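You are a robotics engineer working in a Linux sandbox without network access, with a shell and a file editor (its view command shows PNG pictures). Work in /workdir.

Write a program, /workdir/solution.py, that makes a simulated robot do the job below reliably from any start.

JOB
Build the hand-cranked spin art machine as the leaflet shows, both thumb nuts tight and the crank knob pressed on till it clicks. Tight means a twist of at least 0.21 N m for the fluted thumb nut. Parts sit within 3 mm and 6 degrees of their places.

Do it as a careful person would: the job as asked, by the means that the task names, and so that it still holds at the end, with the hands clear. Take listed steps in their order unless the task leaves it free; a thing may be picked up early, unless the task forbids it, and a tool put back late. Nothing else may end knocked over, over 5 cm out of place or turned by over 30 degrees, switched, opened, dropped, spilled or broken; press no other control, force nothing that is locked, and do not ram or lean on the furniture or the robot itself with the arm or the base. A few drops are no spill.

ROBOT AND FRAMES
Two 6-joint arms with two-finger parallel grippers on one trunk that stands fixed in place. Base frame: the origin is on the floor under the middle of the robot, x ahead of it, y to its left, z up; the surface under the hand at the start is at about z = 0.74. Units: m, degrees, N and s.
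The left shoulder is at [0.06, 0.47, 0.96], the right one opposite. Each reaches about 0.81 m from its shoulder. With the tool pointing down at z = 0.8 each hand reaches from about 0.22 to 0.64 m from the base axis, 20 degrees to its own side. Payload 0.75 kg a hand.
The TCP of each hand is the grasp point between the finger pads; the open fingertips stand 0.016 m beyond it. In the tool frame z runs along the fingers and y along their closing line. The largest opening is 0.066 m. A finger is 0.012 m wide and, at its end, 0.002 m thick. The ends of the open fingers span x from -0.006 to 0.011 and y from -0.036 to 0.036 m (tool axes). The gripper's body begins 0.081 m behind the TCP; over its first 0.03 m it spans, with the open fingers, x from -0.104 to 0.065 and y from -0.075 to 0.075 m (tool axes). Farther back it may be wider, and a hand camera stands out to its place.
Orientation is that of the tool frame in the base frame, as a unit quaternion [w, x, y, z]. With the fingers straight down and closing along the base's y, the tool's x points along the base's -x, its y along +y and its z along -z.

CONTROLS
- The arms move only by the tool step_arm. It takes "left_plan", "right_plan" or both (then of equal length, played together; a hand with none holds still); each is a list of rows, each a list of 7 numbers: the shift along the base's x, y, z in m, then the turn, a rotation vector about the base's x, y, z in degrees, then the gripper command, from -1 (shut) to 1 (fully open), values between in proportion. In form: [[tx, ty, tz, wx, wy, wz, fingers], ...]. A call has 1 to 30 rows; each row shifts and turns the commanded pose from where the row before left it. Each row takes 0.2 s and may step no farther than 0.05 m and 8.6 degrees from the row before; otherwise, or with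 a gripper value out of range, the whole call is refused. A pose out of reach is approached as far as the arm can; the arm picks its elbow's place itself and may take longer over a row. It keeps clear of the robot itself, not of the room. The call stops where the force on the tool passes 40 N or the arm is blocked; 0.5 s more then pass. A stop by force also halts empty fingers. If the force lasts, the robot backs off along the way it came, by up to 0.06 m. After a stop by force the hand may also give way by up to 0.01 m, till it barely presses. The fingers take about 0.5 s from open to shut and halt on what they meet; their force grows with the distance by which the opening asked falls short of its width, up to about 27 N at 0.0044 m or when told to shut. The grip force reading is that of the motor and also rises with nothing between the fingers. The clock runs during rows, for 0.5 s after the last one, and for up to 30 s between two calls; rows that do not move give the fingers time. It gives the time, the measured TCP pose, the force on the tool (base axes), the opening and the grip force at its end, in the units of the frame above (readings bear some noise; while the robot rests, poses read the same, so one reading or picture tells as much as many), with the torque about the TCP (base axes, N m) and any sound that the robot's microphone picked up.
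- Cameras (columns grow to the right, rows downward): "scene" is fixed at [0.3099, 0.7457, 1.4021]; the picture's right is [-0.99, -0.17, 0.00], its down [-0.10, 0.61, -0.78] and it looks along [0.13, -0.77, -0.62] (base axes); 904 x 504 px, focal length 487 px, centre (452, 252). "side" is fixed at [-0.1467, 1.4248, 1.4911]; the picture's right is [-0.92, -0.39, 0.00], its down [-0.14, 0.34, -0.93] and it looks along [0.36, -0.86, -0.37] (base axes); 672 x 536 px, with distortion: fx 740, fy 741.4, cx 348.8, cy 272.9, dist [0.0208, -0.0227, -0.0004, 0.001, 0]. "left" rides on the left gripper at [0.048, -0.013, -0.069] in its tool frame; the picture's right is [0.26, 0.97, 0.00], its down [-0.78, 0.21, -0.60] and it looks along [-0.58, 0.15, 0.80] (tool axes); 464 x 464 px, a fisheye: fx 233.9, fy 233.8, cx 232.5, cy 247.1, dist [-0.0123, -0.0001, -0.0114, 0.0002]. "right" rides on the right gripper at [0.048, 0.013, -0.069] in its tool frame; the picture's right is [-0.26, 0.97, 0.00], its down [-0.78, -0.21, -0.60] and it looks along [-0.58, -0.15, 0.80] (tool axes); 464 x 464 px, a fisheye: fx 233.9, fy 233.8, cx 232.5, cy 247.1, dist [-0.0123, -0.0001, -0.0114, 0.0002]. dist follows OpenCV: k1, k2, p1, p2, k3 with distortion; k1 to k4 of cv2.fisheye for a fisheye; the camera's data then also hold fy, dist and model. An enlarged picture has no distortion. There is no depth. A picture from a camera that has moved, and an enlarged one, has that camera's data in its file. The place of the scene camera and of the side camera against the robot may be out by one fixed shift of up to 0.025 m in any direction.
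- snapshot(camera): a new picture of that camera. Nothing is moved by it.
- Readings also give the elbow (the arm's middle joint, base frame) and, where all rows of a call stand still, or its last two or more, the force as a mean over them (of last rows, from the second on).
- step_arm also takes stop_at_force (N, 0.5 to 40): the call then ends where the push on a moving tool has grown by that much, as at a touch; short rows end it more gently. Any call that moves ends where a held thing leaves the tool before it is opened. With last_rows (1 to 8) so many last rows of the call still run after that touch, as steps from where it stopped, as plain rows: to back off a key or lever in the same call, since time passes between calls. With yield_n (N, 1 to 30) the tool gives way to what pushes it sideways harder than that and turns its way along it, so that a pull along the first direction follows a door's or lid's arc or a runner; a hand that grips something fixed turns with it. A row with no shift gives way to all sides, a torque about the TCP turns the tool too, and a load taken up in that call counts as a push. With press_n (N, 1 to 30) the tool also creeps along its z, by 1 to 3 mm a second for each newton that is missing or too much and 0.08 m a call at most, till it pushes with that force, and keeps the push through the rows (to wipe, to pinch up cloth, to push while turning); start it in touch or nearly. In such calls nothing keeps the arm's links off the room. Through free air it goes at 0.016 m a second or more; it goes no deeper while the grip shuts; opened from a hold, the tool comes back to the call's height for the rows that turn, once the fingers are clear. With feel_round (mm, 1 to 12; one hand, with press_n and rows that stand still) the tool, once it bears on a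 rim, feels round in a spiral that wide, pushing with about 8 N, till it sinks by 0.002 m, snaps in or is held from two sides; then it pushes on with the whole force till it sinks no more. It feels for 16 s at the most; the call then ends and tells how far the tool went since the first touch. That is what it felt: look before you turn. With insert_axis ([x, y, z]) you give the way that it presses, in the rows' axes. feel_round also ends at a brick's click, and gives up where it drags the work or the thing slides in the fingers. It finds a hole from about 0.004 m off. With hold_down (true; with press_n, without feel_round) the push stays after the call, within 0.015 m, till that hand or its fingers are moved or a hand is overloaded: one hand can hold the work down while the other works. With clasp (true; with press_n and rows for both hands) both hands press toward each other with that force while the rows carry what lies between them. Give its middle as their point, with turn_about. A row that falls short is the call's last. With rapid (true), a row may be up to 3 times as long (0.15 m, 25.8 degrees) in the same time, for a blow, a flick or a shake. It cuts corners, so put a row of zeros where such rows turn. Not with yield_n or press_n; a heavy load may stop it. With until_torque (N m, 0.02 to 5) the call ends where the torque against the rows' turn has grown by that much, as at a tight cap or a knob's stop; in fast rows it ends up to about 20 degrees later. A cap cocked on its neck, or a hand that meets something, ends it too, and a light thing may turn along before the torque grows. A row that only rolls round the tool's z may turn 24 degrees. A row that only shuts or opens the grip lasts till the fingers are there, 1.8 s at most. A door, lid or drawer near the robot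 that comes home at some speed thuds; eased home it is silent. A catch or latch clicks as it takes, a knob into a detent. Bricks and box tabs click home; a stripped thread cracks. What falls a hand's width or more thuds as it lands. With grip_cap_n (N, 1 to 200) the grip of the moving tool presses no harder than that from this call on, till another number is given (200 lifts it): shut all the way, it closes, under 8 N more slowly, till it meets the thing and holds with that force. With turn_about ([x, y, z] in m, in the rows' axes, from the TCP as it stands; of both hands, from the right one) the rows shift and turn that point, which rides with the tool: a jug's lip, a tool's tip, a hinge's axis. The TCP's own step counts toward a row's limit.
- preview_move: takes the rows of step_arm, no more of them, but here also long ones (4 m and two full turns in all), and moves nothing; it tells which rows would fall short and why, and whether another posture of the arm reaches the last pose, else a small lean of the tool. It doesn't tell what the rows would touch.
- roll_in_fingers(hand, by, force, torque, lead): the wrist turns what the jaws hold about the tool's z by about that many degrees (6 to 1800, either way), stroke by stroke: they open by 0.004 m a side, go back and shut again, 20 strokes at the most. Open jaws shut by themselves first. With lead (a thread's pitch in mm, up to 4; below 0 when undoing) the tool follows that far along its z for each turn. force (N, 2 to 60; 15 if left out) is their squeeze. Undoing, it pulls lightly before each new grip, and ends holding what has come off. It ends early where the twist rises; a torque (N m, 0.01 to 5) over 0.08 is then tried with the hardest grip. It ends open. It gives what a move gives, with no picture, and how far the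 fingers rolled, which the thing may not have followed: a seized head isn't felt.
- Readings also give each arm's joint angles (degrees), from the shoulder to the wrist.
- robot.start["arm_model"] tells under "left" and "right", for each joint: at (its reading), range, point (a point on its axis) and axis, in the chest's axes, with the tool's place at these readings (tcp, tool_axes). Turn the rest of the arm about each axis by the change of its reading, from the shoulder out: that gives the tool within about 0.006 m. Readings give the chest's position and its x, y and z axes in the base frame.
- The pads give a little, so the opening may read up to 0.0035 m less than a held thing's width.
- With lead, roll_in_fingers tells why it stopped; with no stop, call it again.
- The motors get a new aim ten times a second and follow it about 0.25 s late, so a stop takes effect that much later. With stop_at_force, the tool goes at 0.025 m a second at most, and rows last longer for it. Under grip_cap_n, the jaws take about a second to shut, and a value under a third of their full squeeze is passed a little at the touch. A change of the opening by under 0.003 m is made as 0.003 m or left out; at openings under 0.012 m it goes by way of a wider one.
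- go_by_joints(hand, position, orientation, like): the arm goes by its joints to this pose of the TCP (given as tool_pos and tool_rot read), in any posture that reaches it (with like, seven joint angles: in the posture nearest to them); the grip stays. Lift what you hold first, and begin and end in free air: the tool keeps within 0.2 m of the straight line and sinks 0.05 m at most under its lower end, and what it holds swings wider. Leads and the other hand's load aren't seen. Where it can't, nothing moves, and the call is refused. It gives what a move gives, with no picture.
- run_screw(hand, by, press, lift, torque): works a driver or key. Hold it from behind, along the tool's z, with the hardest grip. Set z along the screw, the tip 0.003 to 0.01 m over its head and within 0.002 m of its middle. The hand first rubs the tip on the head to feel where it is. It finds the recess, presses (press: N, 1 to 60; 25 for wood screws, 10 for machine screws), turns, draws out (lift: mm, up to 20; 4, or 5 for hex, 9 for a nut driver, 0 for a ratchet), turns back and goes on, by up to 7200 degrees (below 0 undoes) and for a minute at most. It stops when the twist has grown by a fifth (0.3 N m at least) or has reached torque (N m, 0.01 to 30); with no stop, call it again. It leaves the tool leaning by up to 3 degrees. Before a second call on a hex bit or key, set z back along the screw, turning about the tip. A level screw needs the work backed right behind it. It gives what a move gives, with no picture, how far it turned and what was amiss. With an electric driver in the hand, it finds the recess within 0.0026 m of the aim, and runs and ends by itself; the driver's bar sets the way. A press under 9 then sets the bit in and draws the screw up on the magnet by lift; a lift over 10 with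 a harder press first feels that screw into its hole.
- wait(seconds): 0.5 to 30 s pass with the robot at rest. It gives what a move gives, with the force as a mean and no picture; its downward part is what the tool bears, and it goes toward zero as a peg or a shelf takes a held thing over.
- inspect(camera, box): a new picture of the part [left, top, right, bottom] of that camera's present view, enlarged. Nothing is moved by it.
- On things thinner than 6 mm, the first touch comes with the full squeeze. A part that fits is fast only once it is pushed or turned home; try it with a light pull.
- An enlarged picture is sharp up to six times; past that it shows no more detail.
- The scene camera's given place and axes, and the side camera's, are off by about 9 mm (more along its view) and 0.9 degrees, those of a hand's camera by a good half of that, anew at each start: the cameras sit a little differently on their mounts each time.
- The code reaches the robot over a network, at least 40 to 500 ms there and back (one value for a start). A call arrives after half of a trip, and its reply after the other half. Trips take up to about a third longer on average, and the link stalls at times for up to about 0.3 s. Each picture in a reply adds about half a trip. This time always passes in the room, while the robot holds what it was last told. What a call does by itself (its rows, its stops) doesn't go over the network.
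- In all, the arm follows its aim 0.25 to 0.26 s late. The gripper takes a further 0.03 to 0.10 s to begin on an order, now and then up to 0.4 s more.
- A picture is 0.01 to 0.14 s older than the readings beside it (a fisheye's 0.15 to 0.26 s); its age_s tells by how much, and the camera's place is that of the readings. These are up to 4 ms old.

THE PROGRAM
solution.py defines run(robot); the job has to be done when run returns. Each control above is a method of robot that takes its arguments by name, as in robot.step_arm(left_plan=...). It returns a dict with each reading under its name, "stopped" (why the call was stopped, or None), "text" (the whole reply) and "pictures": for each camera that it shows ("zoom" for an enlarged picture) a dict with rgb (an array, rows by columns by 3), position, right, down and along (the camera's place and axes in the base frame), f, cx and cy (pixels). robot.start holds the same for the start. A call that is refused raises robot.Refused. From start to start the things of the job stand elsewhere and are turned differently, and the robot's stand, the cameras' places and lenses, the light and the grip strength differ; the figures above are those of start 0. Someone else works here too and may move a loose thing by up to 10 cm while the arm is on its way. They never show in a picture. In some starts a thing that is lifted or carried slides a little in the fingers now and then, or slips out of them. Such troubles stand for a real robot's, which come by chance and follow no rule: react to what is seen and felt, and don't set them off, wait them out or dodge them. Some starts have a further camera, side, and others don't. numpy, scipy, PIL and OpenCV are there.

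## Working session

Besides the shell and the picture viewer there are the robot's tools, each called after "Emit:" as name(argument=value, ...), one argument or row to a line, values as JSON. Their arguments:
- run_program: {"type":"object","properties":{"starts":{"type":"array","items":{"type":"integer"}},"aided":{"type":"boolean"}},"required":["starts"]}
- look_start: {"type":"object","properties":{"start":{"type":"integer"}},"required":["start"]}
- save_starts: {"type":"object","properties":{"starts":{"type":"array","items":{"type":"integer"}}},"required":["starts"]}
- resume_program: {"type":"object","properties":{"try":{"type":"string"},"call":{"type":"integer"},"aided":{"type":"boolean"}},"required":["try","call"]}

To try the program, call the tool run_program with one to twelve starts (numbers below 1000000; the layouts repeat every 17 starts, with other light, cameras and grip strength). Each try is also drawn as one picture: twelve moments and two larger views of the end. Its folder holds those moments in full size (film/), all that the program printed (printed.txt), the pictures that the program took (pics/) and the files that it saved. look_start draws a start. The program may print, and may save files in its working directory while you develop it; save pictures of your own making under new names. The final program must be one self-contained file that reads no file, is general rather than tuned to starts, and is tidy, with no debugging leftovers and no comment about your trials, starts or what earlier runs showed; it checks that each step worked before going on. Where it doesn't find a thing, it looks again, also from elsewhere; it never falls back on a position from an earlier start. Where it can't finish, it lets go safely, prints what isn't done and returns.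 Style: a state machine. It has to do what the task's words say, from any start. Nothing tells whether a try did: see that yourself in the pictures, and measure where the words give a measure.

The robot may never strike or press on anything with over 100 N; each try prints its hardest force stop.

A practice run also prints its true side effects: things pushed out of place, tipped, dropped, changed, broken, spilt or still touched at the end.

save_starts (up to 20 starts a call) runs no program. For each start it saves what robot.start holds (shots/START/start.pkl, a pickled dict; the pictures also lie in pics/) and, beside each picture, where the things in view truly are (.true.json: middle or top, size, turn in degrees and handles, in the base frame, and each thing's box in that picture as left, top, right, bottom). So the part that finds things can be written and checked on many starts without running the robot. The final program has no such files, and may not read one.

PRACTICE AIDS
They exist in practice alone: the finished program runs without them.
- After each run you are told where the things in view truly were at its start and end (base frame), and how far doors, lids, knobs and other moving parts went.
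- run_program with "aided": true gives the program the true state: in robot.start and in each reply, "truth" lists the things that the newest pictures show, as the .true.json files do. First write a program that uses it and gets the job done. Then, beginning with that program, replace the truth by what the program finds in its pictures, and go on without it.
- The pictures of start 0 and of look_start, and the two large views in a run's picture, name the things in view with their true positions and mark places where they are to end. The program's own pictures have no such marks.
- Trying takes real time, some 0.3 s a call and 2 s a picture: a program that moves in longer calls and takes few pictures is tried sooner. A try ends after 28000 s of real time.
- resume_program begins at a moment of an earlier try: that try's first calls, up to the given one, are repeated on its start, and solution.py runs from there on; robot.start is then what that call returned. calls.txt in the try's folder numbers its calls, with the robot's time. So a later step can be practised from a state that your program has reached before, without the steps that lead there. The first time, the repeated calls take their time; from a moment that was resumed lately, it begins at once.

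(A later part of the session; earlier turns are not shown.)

```bash
cd /workdir && cat src/g_arm.py src/b_kin.py
```

```text
from f_belief import *


# ---------------------------------------------------------------- one arm: its calibration, its moves and its camera

OPEN, TIP, PAD = 0.066, 0.016, np.array([0.0007, 0.0, 0.012])


class Setback(Exception):
    """A step did not work out."""


class Stopped(Setback):
    """The robot cut a move short."""


class Arm:
    """Works in true hand poses. Its error is made of joint offsets, the stand's twist, the hand's twist and a drift."""

    OFFSETS, STAND, WRIST, DRIFT = slice(0, 6), slice(6, 12), slice(12, 18), slice(18, 24)
    SPREAD = np.r_[1.2, 0.8, 1.0, 3.5, 2.5, 3.5, np.diag(spread([1.5, 1.5, 3], 0.15)), np.diag(spread(1, 0.3)),
                   np.diag(spread(0.7, 0.15))]
    FINGER_FRAME = shift(0.0027, 0, -0.0015)
    DEAD_BAND = np.array([0.12, 0.8, 0.36, 0.08, 0.2, 0.17])
    JITTER = np.array([0.04, 0.06, 0.1, 0.05, 0.08, 0.06])

    def __init__(self, robot, side, belief):
        self.robot, self.side, self.belief = robot, side, belief
        self.error = np.zeros(len(self.SPREAD))
        belief.reset(self, np.diag(self.SPREAD))
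        self.lead = np.outer([-1, 1], self.DEAD_BAND)
        self.way = np.zeros(6)
        self.asked, self.held, self.grasp = OPEN, None, None
        self.parked, self.clicked, self.astray = False, False, True
        self.read(robot.start)
        self.aim = forward(side, self.q - self.sag(self.q))[0]
        self.looked_at = self.q
        self.view, self.white = View(robot.start["pictures"][side]), None
        self.mount = inv(forward(side, self.q)[0]) @ self.view.given

    # -- calibration

    def correct(self, change):
        self.error += change

    def frames(self):
        stand = twisted(shift(*shoulder(self.side)), self.error[self.STAND]) @ shift(*-shoulder(self.side))
        return stand, twisted(self.FINGER_FRAME, self.error[self.WRIST] + self.error[self.DRIFT])

    def hand_at(self, q):
        stand, wrist = self.frames()
        return stand @ forward(self.side, q + self.error[self.OFFSETS])[0] @ wrist

    def joints_for(self, hands):
        stand, wrist = self.frames()
        return inverse(self.side, inv(stand) @ hands @ inv(wrist)) - self.error[self.OFFSETS]

    def reach(self, hands):
        """From the shoulder to the wrist."""
        stand, wrist = self.frames()
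        return (inv(stand) @ hands @ inv(wrist) @ shift(z=-HAND))[..., :3, 3] - shoulder(self.side)

    @property
    def hand(self):
        return self.hand_at(self.q)

    @property
    def camera(self):
        return self.hand @ self.mount

    def sensitivity(self, point):
        """The twist about a point that rides on the hand, for each part of the error."""
        hand, points, axes = forward(self.side, self.q + self.error[self.OFFSETS])

        def turns(about, pivots):
            return np.vstack([np.cross(about, point - pivots).T, about.T])

        def frame(about, pivot):
            return np.hstack([np.vstack([about.T, np.zeros((3, 3))]), turns(about, pivot)])
        wrist = frame(hand[:3, :3].T, hand[:3, 3])
        return np.hstack([np.radians(turns(axes, points)), frame(np.eye(3), shoulder(self.side)), wrist, wrist])

    def calibrate_mount(self):
        """Finds the camera's true place on the hand from the open fingers. Tells whether that worked."""
        self.white = None
        views = [self.picture(), self.picture([132, 110, 332, 310])]
        hand = pose(tool_rotation(0), (0, 0, 1))
        things, camera = hand_things(hand, OPEN), hand @ self.mount
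        for used, mm, degrees in ((views[:1], 6, 0.5), (views, 1.5, 0.3)):
            fit = Fit(used, camera, things[:2], things, np.vstack([spread(mm, degrees), np.zeros((12, 6))]), rounds=5)
            camera = fit.camera
        if fit.overall > 0.6:
            self.mount = inv(hand) @ camera
        return fit.overall > 0.6

    # -- readings and pictures

    def read(self, reply):
        """Takes the joint angles from a reply, sharpened by the finer readings of the tool and the elbow."""
        side = self.side
        q = np.delete(reply[side + "_joint angles"], 2).astype(float)
        tool, points, axes = forward(side, q)
        elbow = np.radians(np.cross(axes, points[2] - points).T) * [1, 1, 0, 0, 0, 0]
        off = difference(pose(quat_matrix(reply[side + "_tool_rot"]), reply[side + "_tool_pos"]), tool)
        weight = 1 / np.repeat([0.035, 0.035, 1e-4, 7e-4, 3e-4], 3)
        self.q = q + np.linalg.lstsq(np.vstack([np.eye(6), jacobian(side, q), elbow]) * weight[:, None],
                                     np.r_[np.zeros(6), off, reply[side + "_elbow"] - points[2]] * weight, rcond=None)[0]
        self.opening, self.force, self.moment = (np.array(reply[f"{side}_{name}"]) for name in ("opening", "force", "moment"))
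        self.clicked |= any(word in reply["text"].partition("heard")[2] for word in ("click", "snap"))
        self.reply = reply

    def rest(self, seconds=0.5):
        self.read(self.robot.wait(seconds=seconds))

    def picture(self, box=None):
        travel = np.linalg.norm(self.q - self.looked_at)
        kept = np.ones(len(self.error))
        kept[self.DRIFT] = np.exp(-travel / 30)
        self.belief.fade(self, kept, np.diag(self.SPREAD * np.sqrt(1 - kept ** 2)))
        self.error, self.looked_at = self.error * kept, self.q
        if box is None:
            self.view = View(self.robot.snapshot(camera=self.side)["pictures"][self.side], self.white)
            self.white = self.view.white
            return self.view
        return View(self.robot.inspect(camera=self.side, box=[int(x) for x in box])["pictures"]["zoom"], self.white)

    def pixels(self, points):
        return self.view.project(apply(inv(self.camera), np.atleast_2d(points)))

    def close_up(self, points, margin=10):
        """An enlarged picture of the part of the view that shows these points."""
        pixels = np.clip(self.pixels(points), 0, self.view.size)
        half = np.clip(np.ptp(pixels, axis=0).max() / 2 + margin, 40, 120)
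        middle = np.clip((pixels.min(0) + pixels.max(0)) / 2, half, self.view.size - half)
        return self.picture([*middle - half, *middle + half])

    def own_things(self):
        """What of the hand and its load may hide things."""
        hand = self.hand
        if self.held:
            self.held.pose = hand @ inv(self.grasp)
        return hand_things(hand, self.opening + 0.001 * bool(self.held)) + [self.held] * bool(self.held)

    # -- moves

    @staticmethod
    def sag(q):
        upper, fore = np.sin(np.radians(q[1] + 11)), np.sin(np.radians(q[1] + q[2]))
        return np.array([0, 0.8 * upper + 0.53 * fore, 0.45 * fore, 0, 0, 0])

    def take_aim(self):
        """Once track of the commanded pose is lost, sets it outright to where the hand is."""
        if self.astray:
            self.lead, self.way = np.outer([-1, 1], self.DEAD_BAND), np.zeros(6)
            aim = self.command(np.maximum(self.q, (-180, -180, 30, -180, -180, -180)))
            self.read(self.robot.go_by_joints(hand=self.side, position=aim[:3, 3].tolist(),
                                              orientation=matrix_quat(aim[:3, :3]).tolist(),
                                              like=np.insert(self.q, 2, 0).tolist()))
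            self.aim, self.astray = aim, False

    def send(self, aims, **options):
        """Commands these poses in turn, one a row."""
        rows = []
        for aim in aims:
            step = difference(aim, self.aim)
            parts = int(max(np.linalg.norm(step[:3]) / 0.049, np.linalg.norm(step[3:]) / np.radians(8.5))) + 1
            rows += [np.r_[step[:3], np.degrees(step[3:])] / parts] * parts
            self.aim = aim
        if not self.play(rows, **options):
            raise Stopped("the arm does not get there")

    def play(self, rows, **options):
        """Plays shifts and turns with the opening that is asked. Tells whether no row fell short."""
        rows = np.c_[rows, np.full(len(rows), 2 * self.asked / OPEN - 1)]
        for first in range(0, len(rows), 30):
            reply = self.robot.step_arm(**{self.side + "_plan": rows[first:first + 30].tolist()}, **options)
            self.read(reply)
            if reply["stopped"] or "out of reach" in reply["text"]:
                self.aim, self.way, self.astray = forward(self.side, self.q)[0], np.zeros(6), True
                if reply["stopped"]:
                    raise Stopped(reply["stopped"])
                return False
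        return True

    def command(self, q):
        """The pose to ask for so that the joints come to rest at these angles."""
        lead = self.lead.mean(0) + self.way * (self.lead[1] - self.lead[0]) / 2
        return forward(self.side, q - self.sag(q) + lead)[0]

    def follow(self, path, free=True, **options):
        """Goes through joint angles, leading each joint by its dead band. Moves in free air teach it the bands."""
        aims, last = [], self.q
        for q in path:
            moving = np.abs(q - last) > 0.02
            self.way = np.where(moving, np.sign(q - last), self.way * 0.5)
            aims.append(self.command(q))
            last = np.where(moving, q, last)
        # The robot leaves out very small turns; a slight roll and its undoing make it take the last pose in full.
        roll = pose(rot_z(0.6 * SIDES[self.side] * (1 if self.way[5] > 0 else -1)))
        self.send(aims[:-1] + [aims[-1] @ roll, aims[-1]], **options)
        if free and np.linalg.norm(self.reach(self.hand)) < 0.592:
            miss = np.clip(self.q - path[-1], -1, 1) * (np.abs(self.way) > 0.9)
            self.lead -= miss * np.where(np.outer([-1, 1], self.way) > 0, 0.5, 0.3)
            middle, band = self.lead.mean(0), (self.lead[1] - self.lead[0]) / 2
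            self.lead = middle + np.outer([-1, 1], np.clip(band, 0.5 * self.DEAD_BAND, 1.6 * self.DEAD_BAND))
            self.astray |= np.abs(middle).max() > 1.2

    def glide(self, hands, pace=0.035, **options):
        """Goes through hand poses that lie close together, at about this pace a row, easing in and out."""
        steps = np.array([difference(b, a) for a, b in zip(hands, hands[1:])])
        effort = np.maximum(np.linalg.norm(steps[:, :3], axis=1) / pace, np.linalg.norm(steps[:, 3:], axis=1) / 0.125)
        done = np.r_[0, np.cumsum(effort + 1e-6)]
        count = int(np.ceil(done[-1] + min(done[-1], 1.5)))
        speed = np.minimum(np.minimum(np.arange(count) + 1.5, count - np.arange(count)), 2.5)
        joints = self.joints_for(np.array(hands))
        stops = np.cumsum(speed) / speed.sum() * done[-1]
        self.follow(np.array([np.interp(stops, done, joints[:, j]) for j in range(6)]).T, **options)

    def line(self, goal, pace=0.02, **options):
        self.glide(straight(self.hand, goal), pace, **options)

    def miss(self, goal, point):
        """The twist that takes a point of the hand to where the goal puts it."""
        return difference(goal @ shift(*point), self.hand @ shift(*point))

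    def nudge(self, goal, point, lever=0.06, **options):
        """One small move toward the goal. Only joints that help are moved, and they are spared a change of direction."""
        weight = np.array([1, 1, 0.5, lever, lever, lever])
        off = self.miss(goal, point) * weight
        J = self.sensitivity(apply(self.hand, point))[:, self.OFFSETS] * weight[:, None]
        offers = []
        for used in (np.arange(1, 64)[:, None] >> np.arange(6)) & 1 > 0:
            change = np.zeros(6)
            change[used] = np.linalg.solve(J[:, used].T @ J[:, used] + 5e-8 * np.eye(used.sum()), J[:, used].T @ off)
            jitter = used * np.where(change * self.way > 0, self.JITTER, self.JITTER + 0.15 * self.DEAD_BAND)
            offers.append((np.sum((off - J @ change) ** 2) + np.sum((J * jitter) ** 2) + 5e-8 * change @ change, change))
        self.follow([self.q + min(offers, key=lambda offer: offer[0])[1]], **options)

    def home_in(self, goal, point, within=0.0005, lever=0.06, tries=6, **options):
        """Nudges the hand till a point of it is where the goal puts it. Gives what is left."""
        for attempt in range(tries + 1):
            off = np.linalg.norm(self.miss(goal, point) * [1, 1, 0.5, lever, lever, lever])
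            if off < within or attempt == tries:
                return off
            self.nudge(goal, point, lever, **options)

    @property
    def rolled(self):
        """How far the hand is turned about its own axis."""
        return -SIDES[self.side] * self.q[5]

    @property
    def twist(self):
        """The torque that the hand exerts about its own axis."""
        return -self.moment @ self.hand[:3, 2]

    def roll(self, degrees, pace, **options):
        """Turns the hand about its own axis, which takes the last joint alone."""
        count = int(abs(degrees) / pace) + 1
        self.aim = self.aim @ pose(rot_z(degrees))
        self.play([np.r_[0, 0, 0, self.aim[:3, 2] * degrees / count]] * count, **options)

    def grip(self, opening):
        self.asked = float(np.clip(opening, 0, OPEN))
        self.play(np.zeros((1, 6)))


def straight(start, goal):
    step = difference(goal, start)
    count = int(max(np.linalg.norm(step[:3]) / 0.01, np.linalg.norm(step[3:]) / 0.06)) + 1
    return [twisted(start, step * k / count) for k in range(count + 1)]
from a_geom import *


# ---------------------------------------------------------------- arm kinematics

SIDES = {"left": 1.0, "right": -1.0}
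ELBOW_OFFSET, UPPER_ARM, FOREARM, HAND = 0.05955, 0.3, 0.3, 0.1998
JOINT_LOW = np.array([-165.0, -95, 10, -110, 22, -165])
JOINT_HIGH = np.array([165.0, 68.5, 170, 110, 120, 165])


def shoulder(side):
    return np.array([0.06, 0.47 * SIDES[side], 0.96])


def forward(side, q):
    """Tool pose, joint points and joint axes for six joint angles in degrees."""
    s = SIDES[side]
    offsets = (shoulder(side), (0, 0, 0), (ELBOW_OFFSET, 0, UPPER_ARM), (0, 0, 0), (0, 0, FOREARM), (0, 0, 0))
    local = np.array([(0, 0, -s), (0, 1, 0), (0, 1, 0), (0, 0, -s), (0, 1, 0), (0, 0, -s)], float)
    T, points, axes = np.eye(4), [], []
    for offset, axis, angle in zip(offsets, local, np.radians(q)):
        T = T @ pose(rot(axis * angle), offset)
        points.append(T[:3, 3])
        axes.append(T[:3, :3] @ axis)
    return T @ shift(z=HAND), np.array(points), np.array(axes)


def jacobian(side, q):
    """Tool shift (m) and turn (rad) per degree of each joint."""
    T, points, axes = forward(side, q)
    return np.radians(np.vstack([np.cross(axes, T[:3, 3] - points).T, axes.T]))


def inverse(side, T):
    """Joint angles for one tool pose or a stack of them; a pose out of reach gives a straight elbow."""
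    s = SIDES[side]
    R = T[..., :3, :3]
    d = T[..., :3, 3] - HAND * R[..., 2] - shoulder(side)
    yaw, out, high = np.arctan2(d[..., 1], d[..., 0]), np.hypot(d[..., 0], d[..., 1]), d[..., 2]
    upper, crook = np.hypot(ELBOW_OFFSET, UPPER_ARM), np.arctan2(ELBOW_OFFSET, UPPER_ARM)
    bend = np.arccos(np.clip((out ** 2 + high ** 2 - upper ** 2 - FOREARM ** 2) / (2 * upper * FOREARM), -1, 1))
    first = np.arctan2(out, high) - np.arctan2(FOREARM * np.sin(bend), upper + FOREARM * np.cos(bend))
    cy, sy = np.cos(yaw)[..., None], np.sin(yaw)[..., None]
    cp, sp = np.cos(first + bend)[..., None], np.sin(first + bend)[..., None]
    ahead = cy * R[..., 0, :] + sy * R[..., 1, :]
    x, y, z = cp * ahead - sp * R[..., 2, :], cy * R[..., 1, :] - sy * R[..., 0, :], sp * ahead + cp * R[..., 2, :]
    return np.degrees(np.stack([-s * yaw, first - crook, bend + crook, -s * np.arctan2(y[..., 2], x[..., 2]),
                                np.arccos(np.clip(z[..., 2], -1, 1)), -s * np.arctan2(z[..., 1], -z[..., 0])], -1))


def tool_rotation(heading, lean=0.0):
    """Fingers down and leaning toward the heading, which is also the way that the hand's camera faces."""
    return rot_z(heading) @ rot([0, np.radians(180 - lean), 0])
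```

```bash
cd /workdir && cat src/j_space.py && sed -n 1,200p src/k_plan.py
```

```text
from i_world import *


# ---------------------------------------------------------------- room for the hand

CELL, MAP_LOW, MAP_SIZE = 0.002, np.array([-0.1, -1.0]), np.array([600, 1000])
MARGINS = ((0.002, 0.0), (0.004, 0.001), (0.01, 0.005), (0.024, 0.022))
LEAST, FINE, FAIR, WIDE = range(4)
MAX_REACH, FULL_REACH = 0.595, 0.601


def skin(corners, spacing):
    """Points spread over the surface of a convex body."""
    hull = Hull(corners)
    low, high = hull.corners.min(0), hull.corners.max(0)
    points = np.mgrid[tuple(slice(a, b, complex(0, np.ceil((b - a) / spacing) + 1)) for a, b in zip(low, high))].reshape(3, -1).T
    points = points[np.abs(hull.faces(points).max(1)) < 0.55 * spacing]
    for _ in range(3):
        points = points - hull.faces(points).max(1)[:, None] * hull.normal(points)
    return np.vstack([points, hull.corners])


def prism(outline, half_width):
    return [(x, y, z) for x, z in outline for y in (-half_width, half_width)]


BODY_POINTS = np.vstack([
    skin(prism([(-27, -67), (-27, -100), (30, -100), (30, -67)], 76), 0.01),
    skin(prism([(-103, -93), (-62, -111), (-76, -143), (-118, -124)], 24), 0.012),
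    skin(prism([(-27, -105), (-65, -112), (-76, -143), (-27, -135)], 14), 0.014),
    skin(prism([(27, -62), (52, -58), (68, -72), (55, -92), (27, -92)], 26), 0.01),
    skin(prism([(-30, -100), (32, -100), (32, -225), (-30, -225)], 40), 0.025)])
TIP_POINTS = skin(FINGERS[1].solids[0].body.corners * 1e3, 0.0035)
KNUCKLE_POINTS = np.vstack([skin(solid.body.corners * 1e3, 0.01) for solid in FINGERS[1].solids[1:]])


def hand_points(opening):
    """Points on the hand, and which of them belong to the fingers' tips."""
    tips, knuckles = (np.vstack([(points + (0, opening / 2, 0)) * (1, side, 1) for side in (-1, 1)])
                      for points in (TIP_POINTS, KNUCKLE_POINTS))
    points = np.vstack([tips, knuckles, BODY_POINTS])
    return points, np.arange(len(points)) < len(tips)


def footprint(thing):
    """The cells of the map that lie under a thing, and its height over them."""
    low, high = (np.clip(np.rint((corner[:2] - MAP_LOW) / CELL).astype(int) + more, 0, MAP_SIZE)
                 for corner, more in ((thing.points.min(0), -2), (thing.points.max(0), 3)))
    cells = np.s_[low[0]:high[0], low[1]:high[1]]
    ground = np.c_[np.mgrid[cells].reshape(2, -1).T * CELL + MAP_LOW, np.full(np.prod(high - low), TABLE_Z)]
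    eye = thing.middle + 200 * UP
    rays = (ground - eye) / np.linalg.norm(ground - eye, axis=1, keepdims=True)
    return cells, (eye[2] + rays[:, 2] * cast([thing], eye, rays)[0]).reshape(high - low)


class Space:
    """The height of all that is in the way, with each of the margins."""

    def __init__(self, world, *without):
        height = np.full(MAP_SIZE, TABLE_Z - 0.0005, np.float32)
        for thing in world.things:
            if thing not in without:
                cells, top = footprint(thing)
                height[cells] = np.maximum(height[cells], top)
        if world.base:
            x, y = ((world.base.pose[:2, 3] + (TABLE_HIGH[0], TABLE_LOW[1] - 0.02) - MAP_LOW) / CELL).astype(int)
            height[x:], height[:, :max(y, 0)] = 2.0, 2.0
        self.heights = np.array([cv2.dilate(height, disc(int(np.ceil(wide / CELL)))) + high for wide, high in MARGINS])

    def intrusion(self, poses, points, margin):
        """For each pose and point: how far it lies under the height with that margin."""
        at = np.float32(poses[:, :3, :3]) @ np.float32(points.T) + np.float32(poses[:, :3, 3:])
        x, y = (np.clip(((at[:, k] - np.float32(MAP_LOW[k])) / np.float32(CELL) + 0.5).astype(np.int32), 0, MAP_SIZE[k] - 1)
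                for k in (0, 1))
        return self.heights[margin, x, y] - at[:, 2]

    def crowding(self, hands, opening):
        """A cost for each hand pose: infinite where it touches something, small where it comes close."""
        points, tips = hand_points(opening)
        cost = np.full(len(hands), np.inf)
        for part in np.array_split(np.arange(len(hands)), len(hands) // 200 + 1):
            part = part[self.intrusion(hands[part], points, FINE - tips).max(1) < 0]
            tight, close = (self.intrusion(hands[part], points, margin - tips) for margin in (FAIR, WIDE))
            cost[part] = np.clip(close[:, ~tips].max(1) / 0.02, 0, 1) + 0.5 * np.clip(close[:, tips].max(1) / 0.01 - 0.5, 0, 1) \
                + 2 * np.clip(tight.max(1) / 0.005, 0, 1) + np.minimum((tight > 0).sum(1) / 4, 2)
        return cost

    def route(self, arm, goal):
        """Hand poses from here to the goal that rise over all in between."""
        start, end = arm.q, arm.joints_for(goal)
        count = int(np.abs(end - start).max() / 2) + 2
        hands = np.array([arm.hand_at(q) for q in np.linspace(start, end, count)])
        points = hand_points(arm.opening)[0]
        if arm.held:
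            points = np.vstack([points, apply(inv(arm.grasp), arm.held.shape.points)])
        lift = np.clip(self.intrusion(hands, points, WIDE).max(1), 0, 0.3)
        way = np.r_[0, np.cumsum([np.linalg.norm(difference(b, a) * (1, 1, 0, 0.1, 0.1, 0.1)) for a, b in zip(hands, hands[1:])])]
        level = hands[:, 2, 3] + lift
        lift = (level - 0.5 * np.maximum(np.abs(way[:, None] - way) - 0.02, 0)).max(1) - hands[:, 2, 3]
        over = [raised(hand, height) for hand, height in zip(hands, lift)]
        return [within_reach(arm, hand) for hand in straight(hands[0], over[0])[:-1] + over + straight(over[-1], goal)[1:]]


def within_reach(arm, hand):
    """The pose, drawn level toward the shoulder as far as the arm's length demands."""
    out = arm.reach(hand)
    excess = np.linalg.norm(out[:2]) - np.sqrt(max(FULL_REACH ** 2 - out[2] ** 2, 0.01))
    return shift(*-unit(out[:2]) * max(excess, 0)) @ hand
from j_space import *


# ---------------------------------------------------------------- choosing grasps and places

ON_AXIS = np.array([-Arm.FINGER_FRAME[0, 3], 0, PAD[2]])
LINE_OF_SIGHT = unit([-0.048, 0, 0.081])
ANY_WAY, LENGTHWISE = range(0, 360, 15), (0, 180)
LEANS = (0, 4, 8, 14, 20, 24, 28, 31, 35, 40, 45, 55, 65, 75, 90, 105, 120)
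HOVER, ASLANT = 0.05, 20
TIGHT, AWKWARD = 6.0, 10.0
# Where a part may be held (mm): x and the height of the finger tips, its width there, the headings, a cost.
HOLDS = {"bush": [(0, 1.5, 19.9, ANY_WAY, 0)],
         "pillar": [(0, 22, 18, ANY_WAY, 0)],
         "crank gear": [(0, 13, 21.7, ANY_WAY, 0)],
         "double gear": [(0, 19.5, 21.8, ANY_WAY, 0)],
         "spindle gear": [(0, 19.5, 21.9, ANY_WAY, 0)],
         "bridge": [(-3, 1.5, 45.2, LENGTHWISE, 0), (SPINDLE_X, 9.8, 28, ANY_WAY, 1.0)],
         "nut": [(0, 5, 30, ANY_WAY, 0)],
         "teal bottle": [(0, 65, 18.8, ANY_WAY, 0)],
         "pink bottle": [(0, 65, 18.8, ANY_WAY, 0)],
         "bowl": [(0, 7.7, 36.4, ANY_WAY, 0)],
         "cradle": [(0, 9, 57.4, LENGTHWISE, 0)],
         "canvas": [(0, 4, 49.6, LENGTHWISE, 0)],
         "ring": [(76.85, 5, 19.7, ANY_WAY, 0)],
         "crank arm": [(0, 3, 27.7, (-30, -15, 0, 15, 30, 150, 165, 180, 195, 210), 0), (CRANK_THROW, 12, 7.9, ANY_WAY, 2.0)],
         "knob": [(0, 6, 21.6, ANY_WAY, 0)]}
# Further lines across a part that does not stand upright (mm): their middle, their axis, the width along them.
SPARE_HOLDS = {"bush": [((0, 0, 4), 2, 8)],
               "pillar": [((0, 0, 20.5), 2, 41)],
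               "crank gear": [((46, 0, 4), 2, 8)],
               "double gear": [((0, 0, 2), 1, 38.5), ((41, 0, 13), 2, 8)],
               "spindle gear": [((0, 0, 42), 1, 15.9)],
               "bridge": [((-3, 0, 4), 1, 45.2)],
               "nut": [((0, 0, 12), 1, 30), ((0, 0, 9.9), 2, 19.8)],
               "teal bottle": [((0, 0, 40), 1, 29.8)],
               "pink bottle": [((0, 0, 40), 1, 29.8)],
               "bowl": [((80.1, 0, 40), 0, 3.6)],
               "cradle": [((0, 0, 17), 1, 57.4), *(((0, y, 15), 2, 4) for y in (-24, 24))],
               "canvas": [((0, 0, 8), 1, 49.6), ((40, 0, 8), 1, 49.6), *(((0, y, 8), 2, 16) for y in (-12, 12))],
               "ring": [((76.85, 0, 8.5), 0, 19.7), ((81, 0, 8), 2, 16)],
               "crank arm": [((0, 0, 7), 1, 27.7), ((24, 0, 4.85), 2, 9.7)],
               "knob": [((0, 0, KNOB_TOP / 2), 2, KNOB_TOP), ((0, 0, 27), 1, 24.6)]}
Grasps = collections.namedtuple("Grasps", "taken held width cost spare")


def opening_for(width):
    return np.minimum(width + 0.014, OPEN)


def some(grasps, chosen):
    return Grasps(*(column[chosen] for column in grasps))


def plain_grasps(kind):
    """Hand poses in a part's frame. A flat-sided part can be taken aslant, and then lines up with the pads."""
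    for x, height, width, headings, cost in HOLDS[kind]:
        points, tips = hand_points(opening_for(width / 1e3))
        for lean in sorted({*LEANS, *(-lean for lean in LEANS)}):
            slant = np.radians(abs(lean))
            pad = ON_AXIS if kind == "nut" else PAD
            up = height / 1e3 + 0.004 * np.cos(slant) + 0.005 * np.sin(slant)
            for k, heading in enumerate(headings):
                middle = rot_z(heading) @ (0, x / 1e3, up) if kind == "ring" else np.array([x / 1e3, 0, up])
                grasp = pose(tool_rotation(heading, lean), middle) @ shift(*-pad)
                if k == 0 or kind in OBLONG:
                    free = SHAPES[kind].distance(apply(grasp, points[~tips])).min() > 0.003
                price = cost + min(abs(lean) / 60, 1) ** 2 + min(abs(lean) / 38, 1.3) ** 4 * (kind != "knob")
                if kind == "bridge":
                    price += abs(x * np.sin(np.radians(heading))) / 30
                for cant in (0, -4, 4, -8, 8)[:free * (5 if kind in ("cradle", "canvas") else 1)]:
                    taken = pose(rot([np.radians(cant), 0, 0]), middle + abs(cant) * 2e-4 * UP) @ shift(*-middle) @ grasp
                    yield taken, grasp, width / 1e3, price + abs(cant) / 4, False


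def spare_grasps(kind):
    """Hand poses all round the spare lines."""
    for middle, axis, width in SPARE_HOLDS[kind]:
        points = np.vstack([hand_points(opening)[0] for opening in (opening_for(width / 1e3), width / 1e3 + 0.004)])
        axial = axis == 2 and middle[:2] == (0, 0)
        for side, angle in itertools.product((-1, 1), np.radians(np.arange(0, 360, 7.5))):
            closing = side * np.eye(3)[axis]
            along = rot(angle * closing) @ np.eye(3)[axis - 1]
            grasp = pose(np.array([np.cross(closing, along), closing, along]).T, np.array(middle) / 1e3) @ shift(*-PAD)
            if SHAPES[kind].distance(apply(grasp, points)).min() > 0.0005:
                for heading in (0,) if axial or kind in OBLONG else ANY_WAY:
                    yield *[pose(rot_z(heading)) @ grasp] * 2, width / 1e3, 1.0 if axial else 3.0, True


@functools.lru_cache(None)
def grasps_of(kind, aslant):
    found = [*plain_grasps(kind), *(spare_grasps(kind) if aslant else ())]
    return Grasps(*(np.array(column) for column in zip(*found)))


def backed(hand, distance):
    """A pose from which the open fingers get to this one without touching what they are to take."""
    return shift(*distance * unit(UP - hand[2, 1] * hand[:3, 1])) @ hand


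def unfit(kind, grasps):
    """What speaks against seating a part with each grasp: a nut turns best upright, and a knob seen end on hides its mouth."""
    lean = np.degrees(np.arccos(np.clip(-grasps.held[:, 2, 2], -1, 1)))
    if kind == "nut":
        return np.where((lean < 9) & ~grasps.spare, lean / 2, np.inf)
    return np.where(grasps.spare, np.inf, 0) + 2.0 * (kind == "knob") * (grasps.held[:, 2, :3] @ LINE_OF_SIGHT < -0.94)


def strain(arm, hands, reach=MAX_REACH):
    """A cost for each hand pose: infinite where the arm can't take it, large where it is awkward."""
    q, out = arm.joints_for(hands), arm.reach(hands)
    length = np.linalg.norm(out, axis=1)
    possible = ((q > JOINT_LOW) & (q < JOINT_HIGH)).all(1) & (length < reach) \
        & (np.linalg.norm(out[:, :2], axis=1) > 0.14) & (hands[:, 2, 2] < -0.4)
    cost = 1 + hands[:, 2, 2] + 0.3 * np.clip((length - 0.565) / 0.03, 0, 2) ** 3 + 0.1 * (q[:, 5] / 120) ** 2 \
        + 0.3 * (q[:, 3] / 60) ** 2
    return np.where(possible, cost, np.inf)


def rate(space, arm, places, grasps, widths, rise, reach=MAX_REACH):
    """The cost of each grasp at each place of the part, where the hand must also be able to rise."""
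    hands = (np.array(places)[:, None] @ grasps).reshape(-1, 4, 4)
    widths = np.tile(widths, len(places))
    cost = strain(arm, hands, reach) + strain(arm, raised(hands, rise), FULL_REACH)
    for width in np.unique(widths):
        rows = np.flatnonzero(np.isfinite(cost) & (widths == width))
        _, first, same = np.unique(np.rint(hands[rows, :3].reshape(-1, 12) * 2e3), axis=0, return_index=True, return_inverse=True)
        if len(rows):
            cost[rows] += space.crowding(hands[rows[first]], opening_for(width))[same.ravel()]
    return cost.reshape(len(places), len(grasps))


# One arm takes a part with one grasp and brings it to one of its seats, or else to a spot on the table,
# where it may be left to topple.
Move = collections.namedtuple("Move", "cost arm part grasp seat spot topples", defaults=[False])
NO_MOVE = Move(np.inf, *[None] * 5)


def cheapest_move(moves):
    return min([NO_MOVE, *moves], key=lambda move: move.cost)


class Planner:
    """Finds the cheapest move of a part toward its seats, over which it must be able to rise so far."""

    DETOUR = 2.0

    def __init__(self, world, part, seats=(), seat_costs=0.0, rise=HOVER, ignored=None):
        grasps = grasps_of(part.kind, tilt(part.pose) > ASLANT)
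        whim = 0.3 * min(world.setbacks, 6) * np.random.default_rng(world.setbacks).random(len(grasps.cost))
        for hand in world.shunned:
            apart = (part.pose @ grasps.taken - hand)[:, :3] * (1, 1, 1, 20)
            whim += 4 * (np.linalg.norm(apart, axis=(1, 2)) < 0.7)
        self.world, self.part, self.grasps = world, part, grasps._replace(cost=grasps.cost + whim)
        self.space, self.arms = Space(world, part, ignored), list(world.arms.values())
        self.puts = {arm: 1.5 * rate(self.space, arm, seats, grasps.held, grasps.width, rise) + unfit(part.kind, grasps)
                     + np.reshape(seat_costs, (-1, 1)) for arm in self.arms if len(seats)}

    def taking(self, arm, places, extra, count):
        """For places where the part rests alike: the cost of each grasp on top of its extra, for so many cheap ones."""
        _, across, along = (places[0] @ self.grasps.held)[:, 2, :3].T
        price = np.where(along < -0.4, self.grasps.cost + extra + 5 * np.clip(np.abs(across) / 0.1 - 2.5, 0, 1), np.inf)
        chosen, cost = cheapest(price + 2 * along, count), np.full((len(places), len(price)), np.inf)
        grasps = some(self.grasps, chosen)
        cost[:, chosen] = rate(self.space, arm, places, grasps.taken, grasps.width, HOVER, FULL_REACH) + price[chosen]
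        return cost

    def picks(self):
        costs = {}
        for arm in self.arms:
            turn = np.abs(arm.joints_for(raised(self.part.pose @ self.grasps.taken, HOVER)) - arm.q).max(1)
            costs[arm] = self.taking(arm, [self.part.pose], np.minimum(turn / 100, 0.4), len(turn))[0]
        return {arm: cost for arm, cost in costs.items() if np.isfinite(cost).any()}

    @property
    def trouble(self):
        """The cost of the easiest grasp."""
        return min([np.inf, *(cost.min() for cost in self.picks.values())])

    def direct(self):
        for arm, cost in self.picks.items():
            total = cost + self.puts[arm]
            seat, g = np.unravel_index(np.argmin(total), total.shape)
            yield Move(total[seat, g], arm, self.part, some(self.grasps, g), seat, None)

    def best(self):
        moves = list(self.direct())
        if self.picks and cheapest_move(moves).cost > min(puts.min() for puts in self.puts.values()) + self.DETOUR + 0.5:
            for spots in self.spots():
                onward = np.min([self.taking(arm, spots, self.puts[arm].min(0), 150).min(1) for arm in self.arms], 0)
                moves += self.detours(spots, onward)
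        return cheapest_move(moves)

    def aside(self, point, distance):
        """The cheapest move that takes the part well away from a point, to where it is easily had."""
        moves = []
        for spots in self.spots(point, distance) if self.picks else ():
            moves += self.detours(spots, np.min([self.taking(arm, spots, 0, 50).min(1) for arm in self.arms], 0))
        return cheapest_move(moves)
```

```bash
cd /workdir && sed -n 200,360p src/k_plan.py
```

```text
        return cheapest_move(moves)

    def detours(self, spots, onward):
        """For each arm the best move to one of the spots, with the cost of the way onward from there."""
        for arm, cost in self.picks.items() if np.isfinite(onward).any() else ():
            far = np.linalg.norm(spots[:, :2, 3] - shoulder(arm.side)[:2], axis=1)
            grasps = some(self.grasps, cheapest(cost))
            for count in (80, 500):
                near = cheapest(onward + 5 * np.maximum(far - 0.5, 0), count)
                total = cost[cheapest(cost)] + rate(self.space, arm, spots[near], grasps.held, grasps.width, HOVER) + onward[near, None]
                if total.min() < cost.min() + onward.min() + 3:
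                    break
            spot, g = np.unravel_index(np.argmin(total), total.shape)
            yield Move(total[spot, g] + self.DETOUR, arm, self.part, some(grasps, g), None, spots[near][spot])

    def turning_over(self):
        """Moves that hold the part over the table as near to upright as the hand can lean, and let it topple."""
        shape, spots = self.part.shape, next(self.spots(room=1.8), np.zeros((0, 4, 4)))
        back = -self.grasps.held[:, :3, 2]
        slant = np.degrees(np.arccos(np.clip(back[:, 2], -1, 1)))
        for arm, cost in self.picks.items() if len(spots) else ():
            near = spots[np.argsort(np.linalg.norm(spots[:, :2, 3] - shoulder(arm.side)[:2], axis=1))[:len(spots) // 2 + 1:12], :3, 3]
            order = np.argsort(cost + slant / 6)[:np.isfinite(cost).sum()]
            _, distinct = np.unique(np.rint(self.grasps.held[order, 2] * (50, 50, 50, 500)), axis=0, return_index=True)
            for g, lean in itertools.product(order[np.sort(distinct)][:16], (40, 50, 58, 65)):
                left = max(slant[g] - lean, 0)
                R = rot(np.radians(left) * unit(np.cross(back[g], UP)))
                rest = pose(R, -R @ shape.centre * (1, 1, 0) - (shape.points @ R[2]).min() * UP)
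                places = [pose(rot_z(angle), spot) @ rest for spot in near for angle in range(0, 360, 30)]
                total = cost[g] + rate(self.space, arm, places, self.grasps.held[[g]], self.grasps.width[[g]], HOVER)[:, 0]
                if left < min(tilt(self.part.pose) - 30, 110):
                    yield Move(total.min() + left / 10 + max(left - 78, 0) + 2 * self.DETOUR, arm, self.part, some(self.grasps, g),
                               None, places[np.argmin(total)], left > 0)

    def spots(self, shunned=UP, distance=0.0, room=1.0):
        """Poses of the part on the table, clear of all else and near to both arms: upright, then lying as it does."""
        part, base = self.part, self.world.base.pose[:2, 3]
        grid = np.mgrid[-0.17:0.26:0.03, -0.6:0.61:0.03].reshape(2, -1).T + base
        grid = grid[np.linalg.norm(grid - shunned[:2], axis=1) > distance]
        outline = part.shape.points[::len(part.shape.points) // 150 + 1]
        outline = outline * np.where(np.arange(len(outline)) % 2, 1, room)[:, None]
        lying = pose(part.pose[:3, :3], (0, 0, -(part.shape.points @ part.pose[2, :3]).min()))
        for rest, count in ((np.eye(4), 400 if part.kind in OBLONG else 200), (lying, 1000))[:2 if tilt(lying) > 20 else 1]:
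            spots = np.array([pose(rot_z(angle), (*place, TABLE_Z)) @ rest for place in grid
                              for angle in (ANY_WAY if count > 200 else range(0, 360, 90))])
            shadows = shift(z=TABLE_Z + 0.023) @ np.diag([1, 1, 0, 1]) @ spots
            nearest = (spots[:, 0, :3] @ outline.T).min(1) + spots[:, 0, 3]
            spots = spots[(self.space.intrusion(shadows, outline, WIDE).max(1) < 0) & (nearest > max(base[0] - 0.2, 0.22))]
            far = np.max([np.linalg.norm(spots[:, :2, 3] - shoulder(side)[:2], axis=1) for side in SIDES], 0)
            if len(spots):
                yield spots[np.argsort(far + np.random.default_rng(len(spots)).uniform(0, 0.15, len(spots)))[:count]]


def cheapest(costs, count=100):
    return np.isfinite(costs) & (costs <= np.sort(costs)[:count][-1])


def plan(world, parts, seats, seat_costs, rise):
    """The best next move toward seating one of the parts. That may be to take a neighbour out of the way."""
    planners = [Planner(world, part, seats, seat_costs, rise) for part in parts]
    best = cheapest_move(planner.best() for planner in planners)
    for planner in planners if best.cost > AWKWARD else ():
        best = cheapest_move([best, *planner.turning_over()]) if tilt(planner.part.pose) > ASLANT else best
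    for part in parts if best.cost > TIGHT else ():
        for other in world.certain:
            gap = np.linalg.norm(other.middle - part.middle) - other.shape.radius - part.shape.radius
            if other is not part and other.kind in KIT and other.seat is None and gap < 0.08:
                cost = Planner(world, part, seats, seat_costs, rise, other).best().cost
                if cost + Planner.DETOUR < best.cost:
                    mover = Planner(world, other)
                    for room, fine in ((0.15, 0), (gap + part.shape.radius + 0.04, 2)):
                        aside = mover.aside(part.middle, room + other.shape.radius)
                        best = cheapest_move([best, aside._replace(cost=aside.cost + cost + fine)])
    if best is NO_MOVE:
        return cheapest_move(planner.aside(planner.part.middle, 0.05) for planner in planners)
    return best


def clearing(world):
    """A move that takes a loose part out of a corner which the bowl and the bottles are about to make."""
    later = copy.copy(world)
    later.things = world.things + [Thing(kind, world.base.pose @ shift(*np.array(at) / 1e3)) for kind, at in (
        ("teal bottle", (-STUD_X, HOLDER_Y, PLATE_TOP)), ("pink bottle", (-STUD_X, -HOLDER_Y, PLATE_TOP)),
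        ("bowl", (SPINDLE_X, 0, BRIDGE_TOP)), ("ring", (SPINDLE_X, 0, BRIDGE_TOP + RING_FOOT)))]
    tower = later.things[-1].middle
    for kind in ("knob", "crank arm", "canvas", "cradle"):
        for part in world.loose(kind):
            if np.linalg.norm((part.middle - tower)[:2]) < 0.25:
                now = Planner(world, part)
                if Planner(later, part).trouble > max(now.trouble + 1, 2.5):
                    yield now.aside(tower, 0.25)


def touching(world, space, places, rise=0.0, lean_cost=0.0):
    """The cost, the arm and the hand's pose in a frame, with the shut finger tips at its origin in each of its places."""
    touches = np.array([pose(tool_rotation(heading, lean), rise * np.sin(np.radians(abs(lean))) * UP) @ shift(-PAD[0], 0, -TIP)
                        for heading in ANY_WAY for lean in range(-32, 33, 4)])
    offers = [(rate(space, arm, places, touches, np.full(len(touches), -0.014), HOVER).sum(0) + lean_cost * (1 + touches[:, 2, 2]), arm)
              for arm in world.arms.values()]
    costs, arm = min(offers, key=lambda offer: offer[0].min())
    return costs.min(), arm, touches[np.argmin(costs)]


def towing(world, bridge):
    """For a bridge out of reach: an arm, a pose with the shut fingers in the crank's hole, and the shift to make."""
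    space = Space(world, bridge)
    outline = bridge.shape.points * (1, 1, 0) + 0.007 * UP
    pulls = np.arange(0.01, 0.15, 0.01)
    free = space.intrusion(np.array([bridge.pose @ shift(x=pull) for pull in pulls]), outline[outline[:, 0] > 0.17], FAIR).max(1) < 0
    pull = pulls[np.logical_and.accumulate(free)].max(initial=0.03)
    hole = shift(CRANK_X / 1e3, 0, 0.0025)
    cost, arm, hook = touching(world, space, [bridge.pose @ hole, bridge.pose @ shift(x=pull) @ hole], 0.0035)
    return (arm, hole @ hook, pull * bridge.pose[:3, 0]) if np.isfinite(cost) else None


def shoving(world, part):
    """For a part that can't be gripped: an arm, a pose of the shut fingers behind it, and a shift into the open."""
    planner, whole, points = Planner(world, part), Space(world), part.points[::len(part.points) // 200 + 1]
    near = [thing for thing in world.certain
            if thing is not part and np.linalg.norm(thing.middle - part.middle) < thing.shape.radius + part.shape.radius + 0.13]

    def gap(slide):
        return min([0.002, *(thing.shape.distance(apply(inv(thing.pose), points + slide)).min() for thing in near)])
    least, offers = gap(0) - 0.002, [(np.inf, None)]
    for way in (rot_z(angle)[:, 0] for angle in ANY_WAY):
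        lengths = np.array(list(itertools.takewhile(lambda length: gap(length * way) > least, np.arange(0.01, 0.125, 0.01))))[2::3]
        if not len(lengths):
            continue
        ends = [shift(*length * way) @ part.pose for length in lengths]
        costs = np.min([planner.taking(arm, ends, 0, 80).min(1) for arm in planner.arms], 0) + 10 * lengths
        slide = lengths[np.argmin(costs)] * way
        tips = part.middle + np.outer(np.arange(-part.shape.radius - 0.02, part.shape.radius, 0.004), way)
        tips[:, 2] += whole.intrusion(np.eye(4)[None], tips, FAIR)[0] - 0.002
        walls = np.min([part.shape.distance(apply(inv(part.pose), tips + ahead * way + 0.003 * UP))
                        for ahead in np.arange(0.01, 0.017, 0.002)], 0) < 0
        for tip in tips[walls][:2 * np.isfinite(costs).any()]:
            cost, arm, touch = touching(world, planner.space, [shift(*tip + share * slide) for share in (0, 0.5, 1.1)], 0.004, 10)
            hand = shift(*tip) @ touch
            offers.append((cost + costs.min() + whole.crowding(hand[None], 0.0)[0] / 3, (arm, inv(part.pose) @ hand, slide + 0.008 * way)))
    return min(offers, key=lambda offer: offer[0])[1]


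def pressing(world, knob):
    """An arm and a pose in the knob's frame in which its shut finger tips stand on the knob."""
    top = shift(z=KNOB_TOP / 1e3)
    cost, arm, touch = touching(world, Space(world, knob), [knob.pose @ top], 0.005, 20)
    if np.isinf(cost):
        raise Setback("the knob can't be reached")
    return arm, top @ touch


def viewpoint(space, arm, point, distance, heading, lean=0):
    """The free hand pose nearest to this heading and lean from which the camera looks at the point."""
    ways = np.mgrid[-90:91:15, 0:51:5].reshape(2, -1).T
    behind = unit([-0.08, 0, 1]) * distance + arm.mount[:3, 3]
    hands = np.array([pose(tool_rotation(heading + turn, slant), point) @ shift(*-behind) for turn, slant in ways])
    cost = np.isinf(strain(arm, hands) + space.crowding(hands, OPEN)) * 1e9 + (ways[:, 0] / 2) ** 2 + (ways[:, 1] - lean) ** 2
    return hands[np.argmin(cost)] if cost.min() < 1e9 else None
```

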